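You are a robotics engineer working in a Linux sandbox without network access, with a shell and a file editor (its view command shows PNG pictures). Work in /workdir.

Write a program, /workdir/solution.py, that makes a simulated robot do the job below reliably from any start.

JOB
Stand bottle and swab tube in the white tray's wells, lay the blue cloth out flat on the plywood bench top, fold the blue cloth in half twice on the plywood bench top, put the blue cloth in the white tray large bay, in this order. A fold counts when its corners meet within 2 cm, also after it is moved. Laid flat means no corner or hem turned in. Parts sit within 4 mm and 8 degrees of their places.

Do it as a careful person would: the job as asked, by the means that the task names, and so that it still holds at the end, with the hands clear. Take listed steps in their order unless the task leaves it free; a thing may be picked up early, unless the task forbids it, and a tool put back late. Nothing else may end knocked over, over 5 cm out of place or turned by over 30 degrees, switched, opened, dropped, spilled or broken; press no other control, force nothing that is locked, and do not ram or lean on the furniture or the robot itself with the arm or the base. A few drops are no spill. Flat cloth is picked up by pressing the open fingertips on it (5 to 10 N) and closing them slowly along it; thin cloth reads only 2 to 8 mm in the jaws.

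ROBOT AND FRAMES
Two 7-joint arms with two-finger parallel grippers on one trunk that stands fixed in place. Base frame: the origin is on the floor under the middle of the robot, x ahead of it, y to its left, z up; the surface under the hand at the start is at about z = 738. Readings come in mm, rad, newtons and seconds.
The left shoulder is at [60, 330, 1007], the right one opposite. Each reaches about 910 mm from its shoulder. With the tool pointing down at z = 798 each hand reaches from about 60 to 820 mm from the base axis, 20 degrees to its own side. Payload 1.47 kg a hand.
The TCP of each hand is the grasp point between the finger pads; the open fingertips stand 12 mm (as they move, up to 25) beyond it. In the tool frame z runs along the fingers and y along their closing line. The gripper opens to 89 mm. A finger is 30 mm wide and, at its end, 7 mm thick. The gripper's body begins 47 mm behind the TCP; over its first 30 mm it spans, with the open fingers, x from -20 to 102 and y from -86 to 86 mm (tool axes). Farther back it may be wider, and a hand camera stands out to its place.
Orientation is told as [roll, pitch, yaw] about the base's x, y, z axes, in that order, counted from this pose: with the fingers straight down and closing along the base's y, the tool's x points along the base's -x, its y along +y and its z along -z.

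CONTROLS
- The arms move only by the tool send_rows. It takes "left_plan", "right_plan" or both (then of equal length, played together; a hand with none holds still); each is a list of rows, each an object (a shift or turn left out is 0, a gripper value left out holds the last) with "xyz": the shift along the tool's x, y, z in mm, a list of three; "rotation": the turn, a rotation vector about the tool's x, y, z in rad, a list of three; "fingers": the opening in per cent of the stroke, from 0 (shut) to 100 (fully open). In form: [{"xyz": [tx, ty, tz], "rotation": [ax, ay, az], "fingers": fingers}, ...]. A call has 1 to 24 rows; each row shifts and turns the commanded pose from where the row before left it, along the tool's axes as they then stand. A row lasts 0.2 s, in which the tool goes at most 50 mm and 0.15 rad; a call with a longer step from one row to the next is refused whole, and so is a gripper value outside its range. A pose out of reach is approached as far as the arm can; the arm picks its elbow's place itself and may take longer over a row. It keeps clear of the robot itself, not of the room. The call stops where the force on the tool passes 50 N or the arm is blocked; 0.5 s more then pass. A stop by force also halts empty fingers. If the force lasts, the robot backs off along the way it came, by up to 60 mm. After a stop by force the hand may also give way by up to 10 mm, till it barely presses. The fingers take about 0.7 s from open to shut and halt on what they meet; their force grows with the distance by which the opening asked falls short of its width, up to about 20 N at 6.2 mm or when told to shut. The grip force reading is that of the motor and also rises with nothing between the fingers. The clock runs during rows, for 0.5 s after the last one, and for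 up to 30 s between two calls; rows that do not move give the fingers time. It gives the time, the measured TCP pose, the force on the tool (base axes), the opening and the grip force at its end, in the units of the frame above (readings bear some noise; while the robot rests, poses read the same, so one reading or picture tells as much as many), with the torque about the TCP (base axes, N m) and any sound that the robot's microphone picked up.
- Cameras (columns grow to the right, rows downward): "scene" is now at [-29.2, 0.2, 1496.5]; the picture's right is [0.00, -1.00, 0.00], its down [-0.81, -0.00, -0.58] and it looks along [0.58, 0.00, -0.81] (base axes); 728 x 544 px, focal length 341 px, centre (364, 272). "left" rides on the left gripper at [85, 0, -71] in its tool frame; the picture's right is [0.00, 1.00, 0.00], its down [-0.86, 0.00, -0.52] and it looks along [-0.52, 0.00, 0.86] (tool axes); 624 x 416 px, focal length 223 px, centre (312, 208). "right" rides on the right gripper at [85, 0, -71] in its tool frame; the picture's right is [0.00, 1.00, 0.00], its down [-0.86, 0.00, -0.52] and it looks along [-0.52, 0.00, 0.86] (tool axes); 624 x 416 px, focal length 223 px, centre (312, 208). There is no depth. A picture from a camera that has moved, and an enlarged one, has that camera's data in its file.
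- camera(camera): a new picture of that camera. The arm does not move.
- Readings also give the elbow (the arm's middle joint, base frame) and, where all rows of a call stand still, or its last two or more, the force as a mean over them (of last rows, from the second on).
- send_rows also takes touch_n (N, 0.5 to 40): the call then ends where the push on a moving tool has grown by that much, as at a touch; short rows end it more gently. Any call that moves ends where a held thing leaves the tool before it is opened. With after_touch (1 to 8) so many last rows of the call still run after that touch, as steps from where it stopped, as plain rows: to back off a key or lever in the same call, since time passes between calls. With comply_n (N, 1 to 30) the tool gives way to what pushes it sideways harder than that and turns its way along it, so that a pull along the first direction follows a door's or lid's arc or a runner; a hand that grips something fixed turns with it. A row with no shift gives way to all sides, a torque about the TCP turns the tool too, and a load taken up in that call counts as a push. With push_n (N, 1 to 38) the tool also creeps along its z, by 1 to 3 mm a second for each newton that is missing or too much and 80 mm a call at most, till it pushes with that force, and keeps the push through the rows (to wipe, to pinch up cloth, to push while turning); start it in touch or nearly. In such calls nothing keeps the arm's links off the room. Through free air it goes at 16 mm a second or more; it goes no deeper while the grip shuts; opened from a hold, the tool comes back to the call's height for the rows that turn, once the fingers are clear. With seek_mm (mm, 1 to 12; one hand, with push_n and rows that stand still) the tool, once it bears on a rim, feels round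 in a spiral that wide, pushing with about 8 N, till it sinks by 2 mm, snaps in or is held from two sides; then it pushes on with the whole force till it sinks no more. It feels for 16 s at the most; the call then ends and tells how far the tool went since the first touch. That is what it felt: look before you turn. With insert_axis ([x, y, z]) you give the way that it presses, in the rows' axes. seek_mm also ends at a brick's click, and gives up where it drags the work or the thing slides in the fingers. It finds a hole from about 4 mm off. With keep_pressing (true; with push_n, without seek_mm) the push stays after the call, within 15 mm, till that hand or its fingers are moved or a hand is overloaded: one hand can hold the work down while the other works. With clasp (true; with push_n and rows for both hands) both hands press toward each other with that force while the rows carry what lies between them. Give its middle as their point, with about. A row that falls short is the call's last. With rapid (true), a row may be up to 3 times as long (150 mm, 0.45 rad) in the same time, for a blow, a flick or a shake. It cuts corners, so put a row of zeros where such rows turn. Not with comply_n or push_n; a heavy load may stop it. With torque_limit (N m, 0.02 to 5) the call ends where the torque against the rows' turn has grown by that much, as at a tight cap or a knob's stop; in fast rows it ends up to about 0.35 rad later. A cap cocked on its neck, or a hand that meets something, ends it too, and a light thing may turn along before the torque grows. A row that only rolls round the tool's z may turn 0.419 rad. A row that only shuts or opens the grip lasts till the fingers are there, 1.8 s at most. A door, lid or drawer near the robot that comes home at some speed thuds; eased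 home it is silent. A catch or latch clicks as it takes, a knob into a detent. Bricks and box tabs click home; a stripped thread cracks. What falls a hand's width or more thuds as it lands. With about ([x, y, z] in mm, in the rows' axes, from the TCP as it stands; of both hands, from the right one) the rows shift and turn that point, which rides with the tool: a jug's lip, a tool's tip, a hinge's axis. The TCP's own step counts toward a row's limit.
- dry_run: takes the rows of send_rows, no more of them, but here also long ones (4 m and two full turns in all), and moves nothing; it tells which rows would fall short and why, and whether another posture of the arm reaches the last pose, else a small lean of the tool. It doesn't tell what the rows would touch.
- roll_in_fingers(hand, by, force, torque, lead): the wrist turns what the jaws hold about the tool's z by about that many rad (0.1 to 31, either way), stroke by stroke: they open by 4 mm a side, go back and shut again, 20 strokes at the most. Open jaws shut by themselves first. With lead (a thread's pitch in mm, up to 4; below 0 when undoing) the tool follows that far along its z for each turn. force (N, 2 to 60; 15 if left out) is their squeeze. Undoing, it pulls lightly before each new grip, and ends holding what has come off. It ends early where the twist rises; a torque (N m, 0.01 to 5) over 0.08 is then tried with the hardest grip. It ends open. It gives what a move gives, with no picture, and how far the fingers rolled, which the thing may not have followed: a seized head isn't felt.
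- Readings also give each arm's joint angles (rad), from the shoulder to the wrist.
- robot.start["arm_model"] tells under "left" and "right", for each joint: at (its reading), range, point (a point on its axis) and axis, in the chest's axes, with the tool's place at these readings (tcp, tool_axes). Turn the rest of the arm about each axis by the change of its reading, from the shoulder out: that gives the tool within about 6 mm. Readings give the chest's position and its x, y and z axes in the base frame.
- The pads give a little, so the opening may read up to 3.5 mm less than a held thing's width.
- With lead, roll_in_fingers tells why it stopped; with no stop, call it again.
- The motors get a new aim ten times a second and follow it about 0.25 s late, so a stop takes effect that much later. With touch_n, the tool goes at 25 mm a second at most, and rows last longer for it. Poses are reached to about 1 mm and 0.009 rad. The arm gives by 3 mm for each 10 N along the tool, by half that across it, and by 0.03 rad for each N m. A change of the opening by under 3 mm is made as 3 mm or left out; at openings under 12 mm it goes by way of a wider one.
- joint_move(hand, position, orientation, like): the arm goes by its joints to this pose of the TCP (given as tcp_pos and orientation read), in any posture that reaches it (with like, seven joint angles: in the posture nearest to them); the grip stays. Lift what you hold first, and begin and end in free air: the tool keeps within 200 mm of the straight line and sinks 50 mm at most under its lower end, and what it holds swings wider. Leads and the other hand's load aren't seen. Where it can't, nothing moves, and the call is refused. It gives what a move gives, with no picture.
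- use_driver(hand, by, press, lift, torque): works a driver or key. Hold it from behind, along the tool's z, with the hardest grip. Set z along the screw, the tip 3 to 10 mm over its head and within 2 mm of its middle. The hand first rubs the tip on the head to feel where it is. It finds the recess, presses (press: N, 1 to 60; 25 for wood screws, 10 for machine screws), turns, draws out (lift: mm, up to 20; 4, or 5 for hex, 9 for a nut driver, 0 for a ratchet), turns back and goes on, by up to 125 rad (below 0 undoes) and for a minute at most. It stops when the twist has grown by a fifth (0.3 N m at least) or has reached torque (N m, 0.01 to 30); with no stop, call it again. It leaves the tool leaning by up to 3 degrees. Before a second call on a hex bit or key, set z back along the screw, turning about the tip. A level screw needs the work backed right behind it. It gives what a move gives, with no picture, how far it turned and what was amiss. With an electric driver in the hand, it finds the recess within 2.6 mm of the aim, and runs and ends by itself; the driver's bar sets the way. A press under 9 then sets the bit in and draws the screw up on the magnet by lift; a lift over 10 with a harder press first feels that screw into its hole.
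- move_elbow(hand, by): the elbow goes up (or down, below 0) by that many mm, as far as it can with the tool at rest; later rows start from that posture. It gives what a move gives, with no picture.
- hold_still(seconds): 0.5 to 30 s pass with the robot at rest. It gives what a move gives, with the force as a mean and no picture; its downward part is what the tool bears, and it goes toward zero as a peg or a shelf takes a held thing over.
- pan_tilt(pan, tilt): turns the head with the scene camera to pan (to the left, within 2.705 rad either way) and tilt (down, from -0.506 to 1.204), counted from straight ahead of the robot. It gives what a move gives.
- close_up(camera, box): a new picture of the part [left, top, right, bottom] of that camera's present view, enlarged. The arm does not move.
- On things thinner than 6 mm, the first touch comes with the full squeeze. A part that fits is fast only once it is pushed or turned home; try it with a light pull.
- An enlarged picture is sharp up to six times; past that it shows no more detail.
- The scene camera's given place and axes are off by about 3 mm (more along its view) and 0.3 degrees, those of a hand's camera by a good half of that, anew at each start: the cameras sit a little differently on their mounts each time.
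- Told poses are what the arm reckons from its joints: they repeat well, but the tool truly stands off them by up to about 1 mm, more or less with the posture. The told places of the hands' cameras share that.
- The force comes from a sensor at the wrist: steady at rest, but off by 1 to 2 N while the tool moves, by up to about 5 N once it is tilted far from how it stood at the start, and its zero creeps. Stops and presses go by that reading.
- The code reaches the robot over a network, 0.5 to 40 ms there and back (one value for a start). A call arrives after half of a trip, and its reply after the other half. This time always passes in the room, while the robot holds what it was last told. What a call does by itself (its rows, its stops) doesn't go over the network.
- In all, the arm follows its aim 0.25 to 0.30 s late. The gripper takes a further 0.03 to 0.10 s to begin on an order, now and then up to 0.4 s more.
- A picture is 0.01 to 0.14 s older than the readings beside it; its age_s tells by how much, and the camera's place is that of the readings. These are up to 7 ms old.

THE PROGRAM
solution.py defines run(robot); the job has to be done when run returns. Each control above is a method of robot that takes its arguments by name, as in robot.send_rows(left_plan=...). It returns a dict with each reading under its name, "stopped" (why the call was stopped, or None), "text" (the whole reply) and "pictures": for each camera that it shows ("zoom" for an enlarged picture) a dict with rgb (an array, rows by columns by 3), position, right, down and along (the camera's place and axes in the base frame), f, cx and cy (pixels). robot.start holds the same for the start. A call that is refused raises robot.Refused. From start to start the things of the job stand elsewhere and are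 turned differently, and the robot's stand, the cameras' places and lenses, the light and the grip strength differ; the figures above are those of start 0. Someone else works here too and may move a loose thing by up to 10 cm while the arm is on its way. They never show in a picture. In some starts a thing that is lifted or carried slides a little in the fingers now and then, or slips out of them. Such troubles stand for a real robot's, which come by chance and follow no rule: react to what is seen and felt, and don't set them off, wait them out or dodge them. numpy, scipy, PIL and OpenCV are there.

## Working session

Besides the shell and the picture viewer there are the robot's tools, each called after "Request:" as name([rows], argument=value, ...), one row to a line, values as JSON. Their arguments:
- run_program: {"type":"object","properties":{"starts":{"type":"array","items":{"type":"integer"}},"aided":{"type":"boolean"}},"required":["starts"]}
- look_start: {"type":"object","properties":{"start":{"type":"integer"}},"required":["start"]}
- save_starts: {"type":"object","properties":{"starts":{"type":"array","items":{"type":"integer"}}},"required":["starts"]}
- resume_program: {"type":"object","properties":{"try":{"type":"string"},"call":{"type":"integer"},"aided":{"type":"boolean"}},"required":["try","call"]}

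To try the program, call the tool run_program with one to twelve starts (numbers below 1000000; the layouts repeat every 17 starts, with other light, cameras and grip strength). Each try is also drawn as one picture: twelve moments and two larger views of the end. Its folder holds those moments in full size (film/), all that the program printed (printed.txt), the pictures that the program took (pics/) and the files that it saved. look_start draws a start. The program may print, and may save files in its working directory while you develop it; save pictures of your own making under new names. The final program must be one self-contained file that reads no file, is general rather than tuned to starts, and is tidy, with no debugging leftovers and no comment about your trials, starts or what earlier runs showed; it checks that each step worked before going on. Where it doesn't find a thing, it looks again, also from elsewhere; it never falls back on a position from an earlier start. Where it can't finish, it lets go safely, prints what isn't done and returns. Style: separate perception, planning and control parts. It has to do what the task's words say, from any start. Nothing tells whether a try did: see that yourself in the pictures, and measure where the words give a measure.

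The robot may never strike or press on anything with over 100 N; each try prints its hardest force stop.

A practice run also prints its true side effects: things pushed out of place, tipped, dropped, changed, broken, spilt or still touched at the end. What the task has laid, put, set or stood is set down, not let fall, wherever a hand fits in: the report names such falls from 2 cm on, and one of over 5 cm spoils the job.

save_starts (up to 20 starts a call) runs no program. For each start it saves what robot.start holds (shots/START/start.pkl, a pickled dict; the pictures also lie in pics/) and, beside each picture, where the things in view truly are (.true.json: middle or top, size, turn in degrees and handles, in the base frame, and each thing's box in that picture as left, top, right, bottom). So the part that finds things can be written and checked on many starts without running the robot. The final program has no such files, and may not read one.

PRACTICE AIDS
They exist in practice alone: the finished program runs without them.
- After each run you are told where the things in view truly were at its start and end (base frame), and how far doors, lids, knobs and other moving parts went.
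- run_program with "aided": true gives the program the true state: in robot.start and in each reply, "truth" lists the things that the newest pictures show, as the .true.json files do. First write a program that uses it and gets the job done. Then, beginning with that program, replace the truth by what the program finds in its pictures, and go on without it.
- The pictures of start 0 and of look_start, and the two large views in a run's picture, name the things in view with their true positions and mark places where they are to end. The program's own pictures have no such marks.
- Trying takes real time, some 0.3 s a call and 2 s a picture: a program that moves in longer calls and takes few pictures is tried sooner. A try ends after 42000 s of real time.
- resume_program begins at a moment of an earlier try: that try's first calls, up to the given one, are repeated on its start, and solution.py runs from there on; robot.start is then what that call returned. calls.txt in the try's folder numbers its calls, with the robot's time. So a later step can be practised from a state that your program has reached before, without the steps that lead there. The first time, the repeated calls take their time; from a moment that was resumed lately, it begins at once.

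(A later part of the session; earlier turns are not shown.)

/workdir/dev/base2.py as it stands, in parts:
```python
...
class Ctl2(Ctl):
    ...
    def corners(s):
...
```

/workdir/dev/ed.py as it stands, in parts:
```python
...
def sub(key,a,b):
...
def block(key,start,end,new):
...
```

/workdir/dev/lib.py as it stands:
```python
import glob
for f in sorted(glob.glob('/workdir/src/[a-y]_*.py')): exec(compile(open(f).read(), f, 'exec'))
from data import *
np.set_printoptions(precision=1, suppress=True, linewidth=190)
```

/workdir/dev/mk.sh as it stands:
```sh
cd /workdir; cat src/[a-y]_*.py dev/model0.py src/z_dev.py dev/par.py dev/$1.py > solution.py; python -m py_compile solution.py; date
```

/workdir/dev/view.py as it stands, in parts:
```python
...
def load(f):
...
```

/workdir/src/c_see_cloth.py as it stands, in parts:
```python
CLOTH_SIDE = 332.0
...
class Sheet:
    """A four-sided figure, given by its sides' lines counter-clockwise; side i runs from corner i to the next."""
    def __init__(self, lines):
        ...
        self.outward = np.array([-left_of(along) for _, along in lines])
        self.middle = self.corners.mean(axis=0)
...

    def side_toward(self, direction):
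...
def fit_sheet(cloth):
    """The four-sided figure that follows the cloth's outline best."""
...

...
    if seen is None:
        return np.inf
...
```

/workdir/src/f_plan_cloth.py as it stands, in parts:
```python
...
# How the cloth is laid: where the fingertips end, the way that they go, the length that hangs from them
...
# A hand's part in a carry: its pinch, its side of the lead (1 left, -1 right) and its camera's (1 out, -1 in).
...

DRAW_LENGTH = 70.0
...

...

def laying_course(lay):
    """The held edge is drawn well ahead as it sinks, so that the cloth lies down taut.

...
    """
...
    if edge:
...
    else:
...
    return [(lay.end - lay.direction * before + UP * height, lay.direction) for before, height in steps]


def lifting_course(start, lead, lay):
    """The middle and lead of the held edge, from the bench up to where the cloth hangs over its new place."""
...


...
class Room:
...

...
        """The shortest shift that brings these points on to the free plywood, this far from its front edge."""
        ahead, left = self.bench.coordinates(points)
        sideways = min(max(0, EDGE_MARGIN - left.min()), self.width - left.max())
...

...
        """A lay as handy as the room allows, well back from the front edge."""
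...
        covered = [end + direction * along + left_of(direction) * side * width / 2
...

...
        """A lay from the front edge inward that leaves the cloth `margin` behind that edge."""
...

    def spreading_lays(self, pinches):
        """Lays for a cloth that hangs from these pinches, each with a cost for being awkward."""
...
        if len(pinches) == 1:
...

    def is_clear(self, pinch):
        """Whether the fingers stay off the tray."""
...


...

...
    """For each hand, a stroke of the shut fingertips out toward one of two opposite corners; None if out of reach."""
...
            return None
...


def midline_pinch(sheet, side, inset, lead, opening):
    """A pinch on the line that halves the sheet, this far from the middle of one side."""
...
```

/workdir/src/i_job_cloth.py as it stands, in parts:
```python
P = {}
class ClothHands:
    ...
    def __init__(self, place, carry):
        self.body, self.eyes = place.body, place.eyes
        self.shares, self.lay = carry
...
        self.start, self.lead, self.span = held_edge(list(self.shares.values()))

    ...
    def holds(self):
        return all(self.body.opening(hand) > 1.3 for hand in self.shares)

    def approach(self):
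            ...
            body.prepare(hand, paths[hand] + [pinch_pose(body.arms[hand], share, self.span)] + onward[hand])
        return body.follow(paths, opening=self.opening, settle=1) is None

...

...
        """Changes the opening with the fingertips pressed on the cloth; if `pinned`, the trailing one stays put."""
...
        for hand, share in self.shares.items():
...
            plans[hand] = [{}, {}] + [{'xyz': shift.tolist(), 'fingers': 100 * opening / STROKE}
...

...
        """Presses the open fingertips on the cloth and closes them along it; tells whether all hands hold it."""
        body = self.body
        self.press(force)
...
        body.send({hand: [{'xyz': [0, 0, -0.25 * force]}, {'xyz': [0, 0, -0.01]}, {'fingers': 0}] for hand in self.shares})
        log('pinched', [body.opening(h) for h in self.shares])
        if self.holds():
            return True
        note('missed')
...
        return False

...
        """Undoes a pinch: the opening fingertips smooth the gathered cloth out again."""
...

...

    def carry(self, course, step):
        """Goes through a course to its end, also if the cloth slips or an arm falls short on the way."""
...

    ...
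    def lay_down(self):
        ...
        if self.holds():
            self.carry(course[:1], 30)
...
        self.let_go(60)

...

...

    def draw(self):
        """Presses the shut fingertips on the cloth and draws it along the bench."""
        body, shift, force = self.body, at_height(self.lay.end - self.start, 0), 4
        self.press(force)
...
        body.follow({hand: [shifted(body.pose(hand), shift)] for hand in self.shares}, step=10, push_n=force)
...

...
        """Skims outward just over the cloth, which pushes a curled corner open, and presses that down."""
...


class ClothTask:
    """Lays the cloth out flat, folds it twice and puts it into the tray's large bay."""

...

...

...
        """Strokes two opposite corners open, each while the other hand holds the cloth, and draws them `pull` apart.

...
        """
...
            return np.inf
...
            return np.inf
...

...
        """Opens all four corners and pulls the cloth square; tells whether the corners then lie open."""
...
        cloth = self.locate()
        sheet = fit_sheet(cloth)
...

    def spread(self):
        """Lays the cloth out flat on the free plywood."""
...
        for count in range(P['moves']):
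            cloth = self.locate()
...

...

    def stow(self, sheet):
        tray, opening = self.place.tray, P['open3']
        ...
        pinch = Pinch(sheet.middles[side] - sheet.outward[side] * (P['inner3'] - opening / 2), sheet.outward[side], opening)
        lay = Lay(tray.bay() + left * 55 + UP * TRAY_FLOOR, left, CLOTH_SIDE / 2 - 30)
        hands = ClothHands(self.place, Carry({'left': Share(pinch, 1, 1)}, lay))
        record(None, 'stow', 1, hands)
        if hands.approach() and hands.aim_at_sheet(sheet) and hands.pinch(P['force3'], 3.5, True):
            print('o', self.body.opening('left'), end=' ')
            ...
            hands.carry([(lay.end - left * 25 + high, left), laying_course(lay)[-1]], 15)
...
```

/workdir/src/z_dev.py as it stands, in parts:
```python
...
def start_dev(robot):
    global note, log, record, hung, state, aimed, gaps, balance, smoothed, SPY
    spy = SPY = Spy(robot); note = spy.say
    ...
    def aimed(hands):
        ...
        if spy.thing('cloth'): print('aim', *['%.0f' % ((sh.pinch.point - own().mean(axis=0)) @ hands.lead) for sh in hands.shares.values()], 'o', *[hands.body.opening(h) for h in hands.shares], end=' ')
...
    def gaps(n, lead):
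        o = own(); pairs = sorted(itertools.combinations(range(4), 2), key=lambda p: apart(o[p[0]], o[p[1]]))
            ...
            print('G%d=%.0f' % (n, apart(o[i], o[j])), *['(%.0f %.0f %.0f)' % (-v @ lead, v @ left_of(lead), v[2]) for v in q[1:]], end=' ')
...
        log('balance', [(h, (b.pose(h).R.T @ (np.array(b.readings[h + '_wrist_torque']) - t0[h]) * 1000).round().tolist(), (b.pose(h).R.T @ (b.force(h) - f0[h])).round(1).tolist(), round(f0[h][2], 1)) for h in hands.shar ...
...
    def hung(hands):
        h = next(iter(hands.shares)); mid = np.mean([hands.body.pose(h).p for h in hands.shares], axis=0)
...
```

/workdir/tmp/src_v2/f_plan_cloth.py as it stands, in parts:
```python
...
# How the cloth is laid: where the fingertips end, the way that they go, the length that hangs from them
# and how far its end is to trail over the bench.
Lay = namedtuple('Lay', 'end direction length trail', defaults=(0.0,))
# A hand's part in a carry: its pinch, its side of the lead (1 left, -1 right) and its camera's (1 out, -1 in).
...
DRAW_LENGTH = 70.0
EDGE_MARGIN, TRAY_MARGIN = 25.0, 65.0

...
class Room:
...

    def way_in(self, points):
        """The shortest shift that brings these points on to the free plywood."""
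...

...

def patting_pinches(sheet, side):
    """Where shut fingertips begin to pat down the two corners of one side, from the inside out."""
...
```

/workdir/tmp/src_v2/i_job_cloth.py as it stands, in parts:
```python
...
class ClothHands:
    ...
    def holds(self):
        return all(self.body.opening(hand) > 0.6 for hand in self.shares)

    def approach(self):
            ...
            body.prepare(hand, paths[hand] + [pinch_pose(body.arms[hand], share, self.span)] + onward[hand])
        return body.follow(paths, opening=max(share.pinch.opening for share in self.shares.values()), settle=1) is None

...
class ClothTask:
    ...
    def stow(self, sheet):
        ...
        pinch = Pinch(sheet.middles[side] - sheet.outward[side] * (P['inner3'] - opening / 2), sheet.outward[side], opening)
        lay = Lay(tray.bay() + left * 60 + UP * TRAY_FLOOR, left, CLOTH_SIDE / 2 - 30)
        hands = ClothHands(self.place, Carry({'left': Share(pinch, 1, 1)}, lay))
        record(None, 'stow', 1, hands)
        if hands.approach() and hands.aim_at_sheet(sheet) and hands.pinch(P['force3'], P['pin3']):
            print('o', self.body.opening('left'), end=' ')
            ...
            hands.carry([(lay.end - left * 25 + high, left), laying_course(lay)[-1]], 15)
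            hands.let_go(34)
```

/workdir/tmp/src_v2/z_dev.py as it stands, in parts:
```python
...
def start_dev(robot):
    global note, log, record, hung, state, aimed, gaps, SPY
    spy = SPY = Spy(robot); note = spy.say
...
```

View /workdir/tmp/a.png

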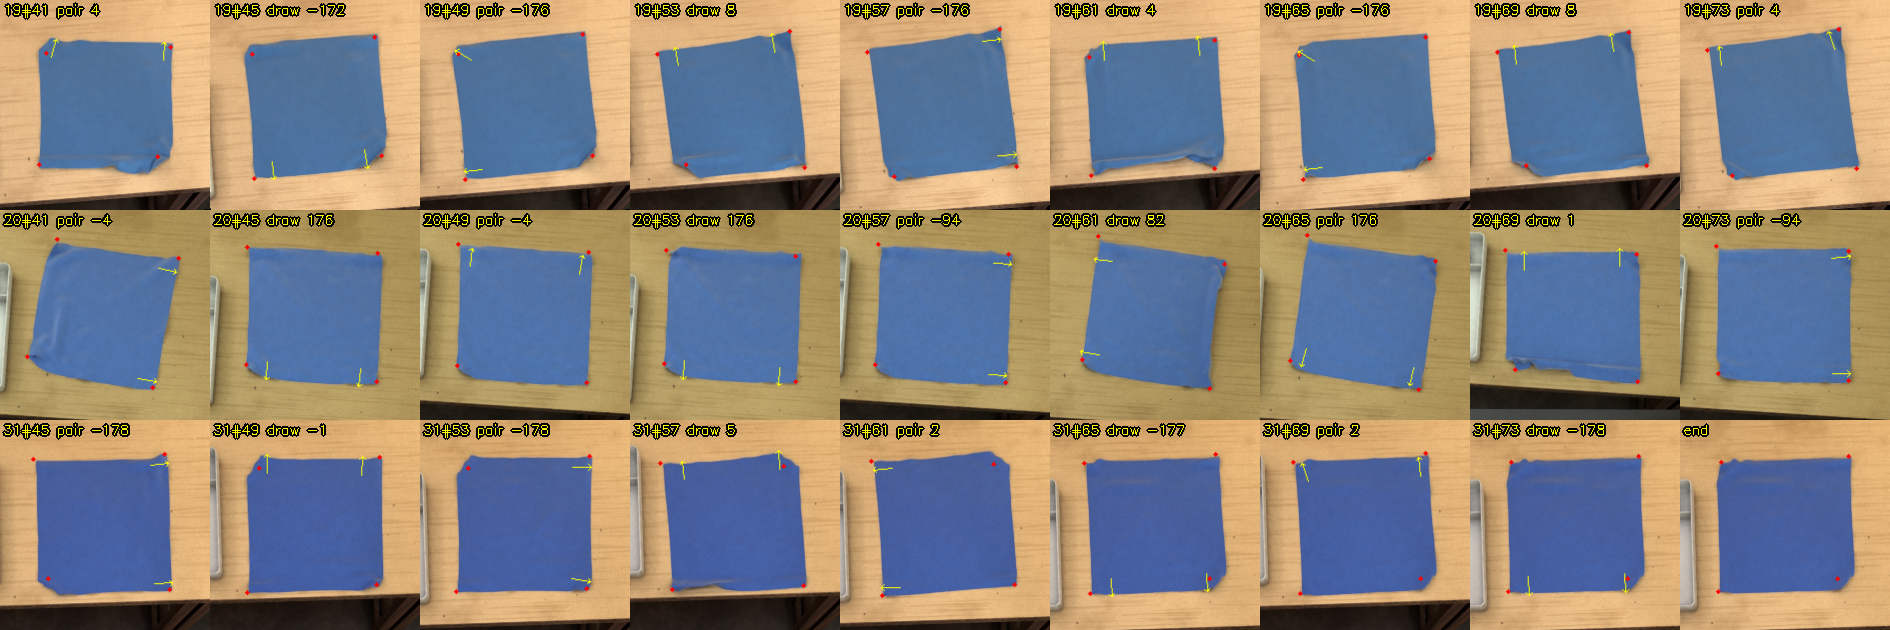

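```bash
cd /workdir; cp -r src tmp/src_v2; cat > tmp/e.py <<'EOF'
import sys; sys.path.insert(0,'dev')
from ed import *
# ---- planning
sub('f',"""# and how far its end is to trail over the bench.
Lay = namedtuple('Lay', 'end direction length trail', defaults=(0.0,))""","""# and, if it is drawn in over the bench's front edge, how far that lies before the end.
Lay = namedtuple('Lay', 'end direction length edge', defaults=(0.0,))""")
block('f',"def laying_course(lay):","def lifting_course","""def laying_course(lay):
    \"\"\"The held edge is drawn well ahead as it sinks, so that the cloth lies down taut.

    A cloth that comes in over the bench's edge cannot tuck its corners under as it lands.
    \"\"\"
    length, edge = lay.length, lay.edge
    if edge:
        steps = [(edge + 45, length + 25), (edge + 45, 0.45 * length), (0.37 * length, 0.4 * length)]
    else:
        steps = [(1.22 * length, 0.85 * length + 62), (0.86 * length, 0.92 * length), (0.37 * length, 0.5 * length)]
    steps += [(22, 10 + 0.16 * length), (0, 15)]
    return [(lay.end - lay.direction * before + UP * height, lay.direction) for before, height in steps]


""")
block('f',"    def way_in(self, points):","    def is_clear(","""    def way_in(self, points, margin=EDGE_MARGIN):
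        \"\"\"The shortest shift that brings these points on to the free plywood, this far from its front edge.\"\"\"
        ahead, left = self.bench.coordinates(points)
        sideways = min(max(0, EDGE_MARGIN - left.min()), self.width - left.max())
        return self.bench.place(max(0, margin - ahead.min()), sideways) - self.bench.corner

    def lay(self, direction, length, width):
        \"\"\"A lay as handy as the room allows, well back from the front edge.\"\"\"
        end = self.handy + direction * length / 2
        covered = [end + direction * along + left_of(direction) * side * width / 2
                   for along in (25, -length - 10) for side in (1, -1)]
        return Lay(end + self.way_in(covered, FALL_MARGIN), direction, length)

    def lay_over_edge(self, length, width, margin):
        \"\"\"A lay from the front edge inward that leaves the cloth `margin` behind that edge.\"\"\"
        left = np.clip(self.bench.coordinates(self.handy)[1], width / 2 + EDGE_MARGIN, self.width - width / 2)
        return Lay(self.bench.place(margin + length, left), self.bench.ahead, length, margin + length)

    def spreading_lays(self, pinches):
        \"\"\"Lays for a cloth that hangs from these pinches, each with a cost for being awkward.\"\"\"
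        ahead, left, length = self.bench.ahead, left_of(self.bench.ahead), CLOTH_SIDE - 38
        if len(pinches) == 1:
            return [(0, self.lay(way * left, 400, 200)) for way in (1, -1)]
        return ([(0, self.lay_over_edge(length, CLOTH_SIDE, DRAW_LENGTH + 35))]
                + [(3, self.lay(direction, length, CLOTH_SIDE)) for direction in (-ahead, left, -left)])

""")
sub('f',"EDGE_MARGIN, TRAY_MARGIN = 25.0, 65.0","EDGE_MARGIN, FALL_MARGIN, TRAY_MARGIN = 25.0, 95.0, 65.0")
block('f',"def patting_pinches","def midline_pinch","""def plan_strokes(arms, sheet, first):
    \"\"\"For each hand, a stroke of the shut fingertips out toward one of two opposite corners; None if out of reach.\"\"\"
    strokes = {}
    for hand, index in zip(('right', 'left'), sorted((first, first + 2), key=lambda i: sheet.corners[i][1])):
        corner, outward = sheet.corners[index], level(sheet.corners[index] - sheet.middle)
        share = Share(Pinch(corner - outward * STROKE_FROM, outward, 0), 1, 1)
        strain, strokes[index] = rate_carry(arms, {hand: share}, Lay(corner, outward, 0), {})
        if strain > 9:
            return None
    return strokes


""")
sub('f',"DRAW_LENGTH = 70.0\n","DRAW_LENGTH = 70.0\nSTROKE_FROM, STROKE_TO = 72.0, 18.0\n")
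# ---- perception
open('src/c_see_cloth.py','a').write('''

def bluntness(view, sheet, index):
    """How far the cloth stays from one of the figure's corners, seen from nearby."""
    seen = refine_sheet(view, sheet, ((index - 1) % 4, index))
    if seen is None:
        return np.inf
    corner = seen.corners[index]
    plan = Plan(corner - 50, corner + 50, corner[2], 1.0)
    blue = cv2.morphologyEx((view.sample(view.evidence('blue'), plan.points) > 0).astype(np.uint8), cv2.MORPH_OPEN, disc(3))
    return float(np.linalg.norm(plan.points - corner, axis=2)[blue > 0].min(initial=50))
''')
sub('c',"        self.middle = self.corners.mean(axis=0)\n","        self.middle = self.corners.mean(axis=0)\n        self.diagonals = np.linalg.norm(self.corners[:2] - self.corners[2:], axis=1)\n")
# ---- control
sub('i',"self.body.opening(hand) > 0.6","self.body.opening(hand) > 1.3")
block('i',"    def pinch(self, force","    def carry(self","""    def slide_fingers(self, start, end, force, pace, pinned=False):
        \"\"\"Changes the opening with the fingertips pressed on the cloth; if `pinned`, the trailing one stays put.\"\"\"
        count, plans = max(1, int(abs(end - start) / pace)), {}
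        for hand, share in self.shares.items():
            shift = self.body.pose(hand).R.T @ share.pinch.lead * pinned * (end - start) / count / 2
            plans[hand] = [{}, {}] + [{'xyz': shift.tolist(), 'fingers': 100 * opening / STROKE}
                                      for opening in np.linspace(start, end, count + 1)[1:]]
        self.body.send(plans, push_n=force)

    def pinch(self, force, pace=STROKE, pinned=False):
        \"\"\"Presses the open fingertips on the cloth and closes them along it; tells whether all hands hold it.\"\"\"
        body = self.body
        self.press(force)
        balance(self, force)
        self.slide_fingers(self.opening, 12, force, pace, pinned)
        body.send({hand: [{'xyz': [0, 0, -0.25 * force]}, {'xyz': [0, 0, -0.01]}, {'fingers': 0}] for hand in self.shares})
        log('pinched', [body.opening(h) for h in self.shares])
        if self.holds():
            return True
        note('missed')
        self.unpinch(force)
        return False

    def unpinch(self, force):
        \"\"\"Undoes a pinch: the opening fingertips smooth the gathered cloth out again.\"\"\"
        self.slide_fingers(12, self.opening + 4, force, 6)
        self.rise(85)

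    def rise(self, height):
        self.body.follow({hand: [shifted(self.body.pose(hand), UP * height)] for hand in self.shares}, step=20, settle=1)

""")
sub('i',"""        self.shares, self.lay = carry
""","""        self.shares, self.lay = carry
        self.opening = max(share.pinch.opening for share in self.shares.values())
""")
sub('i',"opening=max(share.pinch.opening for share in self.shares.values()), settle=1","opening=self.opening, settle=1")
sub('i',"""        self.carry(course[:1], 30)
        self.carry(course[1:], 25)
""","""        if self.holds():
            self.carry(course[:1], 30)
        self.carry(course[1:] if self.holds() else course[2:], 25)
""")
block('i',"    def draw(self):","class ClothTask","""    def bear_down(self, force):
        self.body.send({hand: [{}, {}] for hand in self.shares}, push_n=force)

    def draw(self):
        \"\"\"Presses the shut fingertips on the cloth and draws it along the bench.\"\"\"
        body, shift, force = self.body, at_height(self.lay.end - self.start, 0), 4
        self.press(force)
        self.bear_down(force)
        body.follow({hand: [shifted(body.pose(hand), shift)] for hand in self.shares}, step=10, push_n=force)
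        self.rise(60)

    def stroke(self):
        \"\"\"Skims outward just over the cloth, which pushes a curled corner open, and presses that down.\"\"\"
        way = self.lead * (STROKE_FROM - STROKE_TO)
        self.body.follow({hand: [shifted(self.body.pose(hand), shift) for shift in (UP * P['skim'], UP * P['skim'] + way, way + UP)]
                          for hand in self.shares}, step=8)
        self.bear_down(4)


""")
block('i',"    def spread(self):","    def stow(self","""    def smooth_corners(self, cloth, sheet, first, pull):
        \"\"\"Strokes two opposite corners open, each while the other hand holds the cloth, and draws them `pull` apart.

        Returns how blunt the worse of them then is.
        \"\"\"
        strokes = plan_strokes(self.body.arms, sheet, first)
        if strokes is None:
            log('cannot stroke')
            return np.inf
        pair = {index: ClothHands(self.place, carry) for index, carry in strokes.items()}
        if not all(hands.approach() and hands.aim_at_cloth(cloth) for hands in pair.values()):
            return np.inf
        for hands in pair.values():
            hands.press(4)
            hands.bear_down(4)
        for hands in pair.values():
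            hands.stroke()
        if pull > 3:
            self.body.follow({hand: [shifted(self.body.pose(hand), hands.lead * pull / 2)]
                              for hands in pair.values() for hand in hands.shares}, step=3, push_n=4)
        self.body.follow({hand: [shifted(self.body.pose(hand), UP * 100)] for hand in SIDE}, step=20, settle=1)
        seen = [bluntness(self.eyes.look(hand), sheet, index) for index, hands in pair.items() for hand in hands.shares]
        smoothed(seen, pull)
        return max(seen)

    def smooth(self, cloth, sheet):
        \"\"\"Opens all four corners and pulls the cloth square; tells whether the corners then lie open.\"\"\"
        longer = int(np.argmax(sheet.diagonals))
        along = sheet.corners[longer] - sheet.middle
        worst = self.smooth_corners(cloth, sheet, longer, 0)
        cloth = self.locate()
        sheet = fit_sheet(cloth)
        other = int(np.argmin(np.abs((sheet.corners[:2] - sheet.middle) @ along)))
        pull = P['pull'] * (sheet.diagonals.mean() - sheet.diagonals[other])
        return max(worst, self.smooth_corners(cloth, sheet, other, min(pull, 30))) < 12

    def spread(self):
        \"\"\"Lays the cloth out flat on the free plywood.\"\"\"
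        laid, drawn, smooth, best, setbacks = None, True, None, 0.0, 0
        for count in range(P['moves']):
            cloth = self.locate()
            sheet, share = fit_sheet(cloth), cloth.area / CLOTH_SIDE ** 2
            stray, corner = misfit(cloth, sheet)
            if share > 0.8 and not drawn:
                back = sheet.outward[sheet.side_toward(-laid)] * DRAW_LENGTH
                self.draw(cloth, sheet, back + self.room.way_in(sheet.corners + back))
                drawn = True
            elif share > 0.92 and np.ptp(sheet.lengths) < 22 and corner < 32 and smooth is None:
                gaps(0, None)
                smooth = self.smooth(cloth, sheet)
            elif share > 0.93 and np.ptp(sheet.lengths) < 16 and stray < 11 and smooth:
                return sheet
            else:
                setbacks, best = (0, share) if share > best + 0.04 else (setbacks + 1, best)
                laid = self.shake_out(cloth, laid, setbacks)
                drawn, smooth = laid is None, None
        raise Failure('the cloth could not be laid flat')

    def fold(self, sheet, lead, layers, opening, insets, bias, margin):
        \"\"\"Both hands pinch up the line that halves the sheet and lay it down again doubled.\"\"\"
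        side = sheet.side_toward(-left_of(lead))
        pinches = [midline_pinch(sheet, s, inset, lead, opening) for s, inset in zip((side, (side + 2) % 4), insets)]
        pinches = [p._replace(point=p.point - p.lead * bias) for p in pinches]
        hands = self.hands_for(pinches, [(0, self.room.lay_over_edge(CLOTH_SIDE / 2 - opening / 2, CLOTH_SIDE / layers, margin))])
        if hands is None:
            raise Failure('the cloth lies out of reach')
        record(None, 'fold%d' % layers, 1, hands)
        if not (hands.approach() and hands.aim_at_sheet(sheet) and hands.pinch(P['force%d' % layers], 3.5)):
            return False
        widths = [self.body.opening(hand) for hand in hands.shares]
        if max(widths) > 6.5 or widths[0] < 1.5 * layers:
            note('again', widths)
            hands.unpinch(P['force%d' % layers])
            return False
        aimed(hands)
        hands.lift_straight()
        hung(hands)
        hands.lay_down()
        return True

    def fold_across(self, sheet):
        for _ in range(4):
            if self.fold(sheet, self.place.bench.ahead, 1, P['open1'], (22, 22), P['bias1'], 80):
                return
            sheet = fit_sheet(self.locate())

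    def fold_again(self, sheet):
        margin = self.place.bench.coordinates(self.place.tray.bay())[0] - CLOTH_SIDE / 4
        for extra in (0, 7, -5, 12):
            if self.fold(sheet, -left_of(self.place.bench.ahead), 2, P['open2'] + extra, (P['inset2'], P['inset2s']), P['bias2'], margin):
                return
            sheet = fit_sheet(self.locate())

""")
sub('i',"hands.pinch(P['force3'], P['pin3'])","hands.pinch(P['force3'], 3.5, True)")
sub('i',"left * 60 + UP * TRAY_FLOOR","left * 55 + UP * TRAY_FLOOR")
sub('i',"hands.let_go(34)","hands.let_go(28)")
# ---- dev
sub('z',"aimed, gaps, SPY","aimed, gaps, balance, smoothed, SPY")
sub('z',"    def hung(hands):","""    def balance(hands, force):
        if not P.get('balance'): return
        b = hands.body; t0 = {h: np.array(b.readings[h + '_wrist_torque']) for h in hands.shares}; f0 = {h: b.force(h) for h in hands.shares}
        hands.bear_down(force)
        log('balance', [(h, (b.pose(h).R.T @ (np.array(b.readings[h + '_wrist_torque']) - t0[h]) * 1000).round().tolist(), (b.pose(h).R.T @ (b.force(h) - f0[h])).round(1).tolist(), round(f0[h][2], 1)) for h in hands.shares])
    def smoothed(seen, pull):
        print('S(%.0f %.0f p%.0f)' % (*seen, pull), end=' '); log('smoothed', seen, pull, spy.thing('cloth') and own().tolist())
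    def hung(hands):""")
sub('z',"""    def gaps(n, lead):""","""        spy.tag = '_pinched'; [hands.eyes.look(h) for h in hands.shares]; hands.eyes.look('scene', hands.start + CIRCLE * 220); spy.tag = ''
    def gaps(n, lead):""")
EOF
python tmp/e.py
cat > dev/par.py <<'EOF'
P.update(opening=44, moves=16, open1=44, bias1=4, force1=7, open2=46, force2=7, inset2=25, inset2s=20, bias2=2, open3=42, inner3=30, force3=7, high3=55, skim=5, pull=1.3, balance=1)
def finish(spy, place, task, sheet):
    ahead = place.bench.ahead; gaps(0, None)
    task.fold_across(sheet); sheet = fit_sheet(task.locate()); gaps(1, ahead)
    task.fold_again(sheet); cloth = task.locate(); gaps(2, ahead)
    task.stow(fit_sheet(cloth)); task.locate(); gaps(3, ahead)
EOF
sed -i 's|src/z_dev.py dev/|src/z_dev.py dev/par.py dev/|' dev/mk.sh
cat > dev/x9.py <<'EOF'
def run(robot):
    spy, place = resume_dev(robot); task = ClothTask(place)
    finish(spy, place, task, task.spread())
EOF
sh dev/mk.sh x9
```

```text
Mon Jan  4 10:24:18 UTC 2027
```

Request:
resume_program(try="021_start9", call=205, aided=true)

```text
start 9: the program crashed; ended at 661 s after 158 calls; force stops 0; side effects: none; picture: runs/031_start9/film.png
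truly, at the start (base frame, mm): orange cleaner bottle middle [377.0, -159.0, 764.0], turned -95.0 degrees; green swab tube middle [368.0, -230.0, 758.0], turned -112.0 degrees; blue cloth middle [539.0, -197.0, 766.0], its own corners [[655.0, -269.0, 746.0], [617.0, -182.0, 746.0], [471.0, -121.0, 750.0], [481.0, -253.0, 752.0]], 28% lying open; plywood bench top top [683.0, 240.0, 745.0], turned -94.0 degrees; white tray large bay top [458.0, 355.0, 749.0], turned -94.0 degrees; white cleaning tray middle [495.0, 353.0, 760.0], turned -94.0 degrees
truly, at the end (base frame, mm): orange cleaner bottle middle [609.0, 398.0, 809.0], turned -80.0 degrees; green swab tube middle [597.0, 294.0, 790.0], turned -66.0 degrees; blue cloth middle [421.0, 4.0, 747.0], its own corners [[328.0, -157.0, 746.0], [331.0, -153.0, 746.0], [356.0, 179.0, 749.0], [357.0, 175.0, 749.0]], 53% lying open; plywood bench top top [683.0, 240.0, 745.0], turned -94.0 degrees; white tray large bay top [456.0, 360.0, 749.0], turned -96.0 degrees; white cleaning tray middle [493.0, 356.0, 760.0], turned -96.0 degrees; test monitor middle [649.0, -659.0, 842.0], turned -94.0 degrees
98 z1,27,5,1 diag 469 445 S(4 3 p0) 98 S(3 12 p4) 100 p 97 D 99 z1,14,1,1 diag 471 459 S(4 1 p0) 99 S(6 4 p2) 100 z1,10,1,1 diag 473 463 fold1 aim -4 -4 o 2.3 2.3 53 G1 (-1 -4 0) (3 -4 0) Traceback (most recent call last):
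  File "<frozen runpy>", line 203, in _run_module_as_main
  File "<frozen runpy>", line 88, in _run_code
  File "solution.py", line 2011, in run
    finish(spy, place, task, task.spread())
    ~~~~~~^^^^^^^^^^^^^^^^^^^^^^^^^^^^^^^^^
  File "solution.py", line 2007, in finish
    task.fold_again(sheet); cloth = task.locate(); gaps(2, ahead)
    ~~~~~~~~~~~~~~~^^^^^^^
  File "solution.py", line 1879, in fold_again
    if self.fold(sheet, -left_of(self.place.bench.ahead), 2, P['open2'] + extra, (P['inset2'], P['inset2s']), P['bias2'], margin):
       ~~~~~~~~~^^^^^^^^^^^^^^^^^^^^^^^^^^^^^^^^^^^^^^^^^^^^^^^^^^^^^^^^^^^^^^^^^^^^^^^^^^^^^^^^^^^^^^^^^^^^^^^^^^^^^^^^^^^^^^^^^
  File "solution.py", line 1855, in fold
    raise Failure('the cloth lies out of reach')
<run_path>.Failure: the cloth lies out of reach
```

```bash
cd /workdir; grep balance runs/031_start9/log.txt; cat dev/data.py | head -40; cat > tmp/t14.py <<'EOF'
import sys; sys.path.insert(0,'dev')
from lib import *
import json
def world(n):
    st=pickle.load(open(f'shots/{n}/start.pkl','rb')); T={t['name']:t for t in json.load(open(f'shots/{n}/pics/000_scene.true.json'))['things']}
    arms={h:ArmModel(h,st['arm_model'][h],np.array(st['chest position'])) for h in SIDE}
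    b=T['plywood bench top']; ah=heading(np.radians(b['yaw']+90)); z=b['top'][2]
    bench=Bench(np.array(b['top'])-ah*b['size'][1]/2-left_of(ah)*b['size'][0]/2,ah)
    tray=Tray(at_height(np.array(T['white tray large bay']['top'])+ah*37,z),ah,1.0)
    return arms,bench,tray,Room(arms,bench,tray)
def rect(c,ah,a,b):
    l=left_of(ah); P=[c-ah*a/2-l*b/2,c+ah*a/2-l*b/2,c+ah*a/2+l*b/2,c-ah*a/2+l*b/2]
    return Sheet([(P[i],level(P[(i+1)%4]-P[i])) for i in range(4)])
def detail(arms,shares,lay):
    start,lead,span=held_edge(list(shares.values())); course=course_of(start,lead,lay); pts=[]
    for hand,sh in shares.items():
        arm=arms[hand]; poses=approach_poses(arm,sh,span)+[pinch_pose(arm,sh,span)]+[holding_pose(arm,sh,span,*s) for s in course]
        for q in arm.postures(poses[0]):
            qs,s=arm.track(q,poses); print(hand,'%.1f'%s,np.array([arm.strain(q) for q in qs]),qs[2],qs[10])
if __name__=='__main__':
    arms,bench,tray,room=world(9); print(arms['left'].low,arms['left'].high,arms['right'].low,arms['right'].high)
    lay1=room.lay_over_edge(144,332,80); sheet=rect(lay1.end-bench.ahead*61,bench.ahead,166,332); lead=-left_of(bench.ahead)
    side=sheet.side_toward(-left_of(lead)); p=[midline_pinch(sheet,s,i,lead,46) for s,i in ((side,25),((side+2)%4,20))]
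    detail(arms,{'right':Share(p[0],-1,1),'left':Share(p[1],1,1)},room.lay_over_edge(143,166,80))
EOF
python tmp/t14.py
```

```text
   >> balance [('right', [-143.0, -5.0, -49.0], [1.1, 0.8, -6.3], np.float64(-0.4)), ('left', [-4.0, -100.0, 10.0], [-1.7, -1.0, -12.9], np.float64(0.0))]
   >> balance [('right', [172.0, -73.0, 20.0], [-0.6, -1.3, -16.1], np.float64(-0.6)), ('left', [-102.0, -7.0, 11.0], [-1.1, 1.1, -7.0], np.float64(0.1))]
import pickle, json, glob, numpy as np, cv2
def shot(s, cam='scene'):
    d = pickle.load(open(f'shots/{s}/start.pkl', 'rb')); pic = dict(d['pictures'][cam])
    pic['truth'] = json.load(open(f'shots/{s}/pics/000_{cam}.true.json'))['things']
    pic['all'] = {t['name']: t for c in ('left', 'right', 'scene') for t in json.load(open(f'shots/{s}/pics/000_{c}.true.json'))['things']}
    pic['state'] = d
    for k in ('position', 'right', 'down', 'along'): pic[k] = np.array(pic[k], float)
    return pic
def snap(f):
    d = pickle.load(open(f, 'rb')); d['rgb'] = cv2.imdecode(d['rgb'], 1)[:, :, ::-1].copy(); d['all'] = {t['name']: t for t in d['truth'] or []}; return d
def thing(pic, key):
    for n, t in pic['all'].items():
        if key in n: return t
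def project(pic, P):
    d = np.atleast_2d(P) - pic['position']; z = d @ pic['along']
    return np.column_stack([pic['cx'] + pic['f'] * (d @ pic['right']) / z, pic['cy'] + pic['f'] * (d @ pic['down']) / z])
def grid(ims, cols, w, out='tmp/a.png', labs=None):
    h = int(w * max(i.shape[0] / i.shape[1] for i in ims)); res = []
    for n, i in enumerate(ims):
        if i.ndim == 2: i = np.dstack([i] * 3)
        s = w / i.shape[1]; j = cv2.resize(np.ascontiguousarray(i), (w, min(h, int(i.shape[0] * s))), interpolation=cv2.INTER_AREA if s < 1 else cv2.INTER_CUBIC)
        k = np.zeros((h, w, 3), np.uint8); k[:j.shape[0]] = j
        lab = str(labs[n] if labs else n); cv2.putText(k, lab, (3, 14), 0, 0.45, (0, 0, 0), 3); cv2.putText(k, lab, (3, 14), 0, 0.45, (255, 255, 0), 1); res.append(k)
    while len(res) % cols: res.append(res[0] * 0)
    cv2.imwrite(out, np.vstack([np.hstack(res[i:i + cols]) for i in range(0, len(res), cols)])[:, :, ::-1])
[-3.1 -2.  -3.1 -0.1 -3.1 -1.7 -3.1] [3.1 2.1 3.1 3.2 3.1 3.1 3.1] [-3.1 -2.  -3.1 -0.1 -3.1 -1.7 -3.1] [3.1 2.1 3.1 3.2 3.1 3.1 3.1]
right 103.9 [0.  0.  0.  0.  0.  0.  1.3 1.3 1.3 0.5 0.7 1.5 1.9 2.2] [ 0.4  0.3  0.4  2.3 -0.6  0.5 -1.7] [ 2.2 -1.  -1.3  2.8 -1.1  1.  -2.8]
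right 103.9 [0.  0.  0.3 0.1 0.  0.  0.  1.3 1.3 0.4 0.6 1.5 2.  2.2] [ 1.3  0.3 -0.4  2.4 -0.   0.4 -2.2] [ 2.2 -1.  -1.3  2.8 -1.2  1.  -2.8]
right 103.9 [0.  0.5 1.1 0.9 0.  0.  1.3 1.3 1.3 0.5 0.7 1.5 1.9 2.2] [-1.3 -0.5  2.2  2.4  0.5  0.5 -2.6] [ 2.2 -1.  -1.3  2.8 -1.1  1.  -2.8]
right 103.8 [0.  0.  0.1 0.1 0.  0.  0.  0.3 1.1 0.5 1.3 2.4 2.5 2.6] [-0.5  1.2  1.5  2.3 -1.5  1.3 -1.3] [-0.8  1.6  1.8  2.7 -1.4  1.6 -2.7]
left 1.1 [0.  0.  0.  0.  0.  0.  0.  0.  0.  0.2 1.1 0.  0.  0. ] [ 0.1  0.7  0.6  1.7 -0.3  1.   0.8] [ 0.1 -0.6  0.9  2.9  0.9  0.8  1.8]
left 1.8 [0.  0.  0.  0.  0.  0.  0.  0.  0.  0.4 1.8 0.  0.  0. ] [ 0.8  0.6 -0.3  1.7  0.3  1.   0.4] [ 1.  -0.4 -0.1  2.9  0.1  0.5  2.3]
left 1.6 [0.  0.  0.  0.  0.  0.  0.  0.  0.  0.4 1.6 0.  0.  0. ] [-0.2  1.   1.1  1.7 -0.9  1.2  1.1] [-1.6  0.5  2.3  2.9 -0.5  0.6  2.7]
```

```bash
cd /workdir; cat > dev/x10.py <<'EOF'
def run(robot):
    spy, place = resume_dev(robot); body = place.body
    mid = np.array([430., 0, body.table + 150]); Y = left_of(AHEAD)
    def poses(span, tl, tr):
        out = {}
        for hand, side, t in (('left', 1, tl), ('right', -1, tr)):
            R = tool_axes(-UP * np.cos(t) - Y * side * np.sin(t), Y); out[hand] = [Pose(mid + Y * side * span / 2 - R[:, 2] * fingertip(0), R)]
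        return out
    for h, p in poses(260, 0, 0).items(): body.prepare(h, p)
    for tl, tr in ((0.16, 0.16), (0.25, 0.25), (0.4, 0.1), (0.4, 0.25)):
        body.follow(poses(260, tl, tr), opening=46)
        stop = body.follow(poses(105, tl, tr), step=5, touch_n=4)
        tips = [p.p + p.R[:, 2] * fingertip(0) for p in map(body.pose, SIDE)]
        print(tl, tr, 'span %.0f' % apart(*tips), stop and stop[:60], [l[:200] for l in body.readings['text'].split('\n') if 'short' in l][:1])
        place.eyes.look('scene', cube(mid + UP * 80, 110))
EOF
sh dev/mk.sh x10
```

```text
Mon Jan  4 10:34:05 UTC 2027
```

Request:
resume_program(try="021_start9", call=205, aided=true)

```text
start 9: the program ran to its end; ended at 428 s after 18 calls; force stops 0; side effects: none; picture: runs/032_start9/film.png
truly, at the start (base frame, mm): orange cleaner bottle middle [377.0, -159.0, 764.0], turned -95.0 degrees; green swab tube middle [368.0, -230.0, 758.0], turned -112.0 degrees; blue cloth middle [539.0, -197.0, 766.0], its own corners [[655.0, -269.0, 746.0], [617.0, -182.0, 746.0], [471.0, -121.0, 750.0], [481.0, -253.0, 752.0]], 28% lying open; plywood bench top top [683.0, 240.0, 745.0], turned -94.0 degrees; white tray large bay top [458.0, 355.0, 749.0], turned -94.0 degrees; white cleaning tray middle [495.0, 353.0, 760.0], turned -94.0 degrees
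truly, at the end (base frame, mm): orange cleaner bottle middle [609.0, 398.0, 809.0], turned -80.0 degrees; green swab tube middle [597.0, 294.0, 790.0], turned -66.0 degrees; blue cloth middle [469.0, -3.0, 746.0], its own corners [[620.0, -182.0, 746.0], [632.0, 131.0, 772.0], [319.0, 178.0, 750.0], [290.0, -152.0, 746.0]], 98% lying open; plywood bench top top [683.0, 240.0, 745.0], turned -94.0 degrees; white tray large bay top [456.0, 360.0, 749.0], turned -96.0 degrees; white cleaning tray middle [493.0, 356.0, 760.0], turned -96.0 degrees
0.16 0.16 span 123 stopped in row 16 (left hand): the force on the tool changed []
0.25 0.25 span 105 None []
0.4 0.1 span 104 None []
0.4 0.25 span 105 None []
```

```bash
cd /workdir; python dev/view.py 4 400 $(ls runs/032_start9/snap*.pkl | tail -4)
```

```text
(no output)
```

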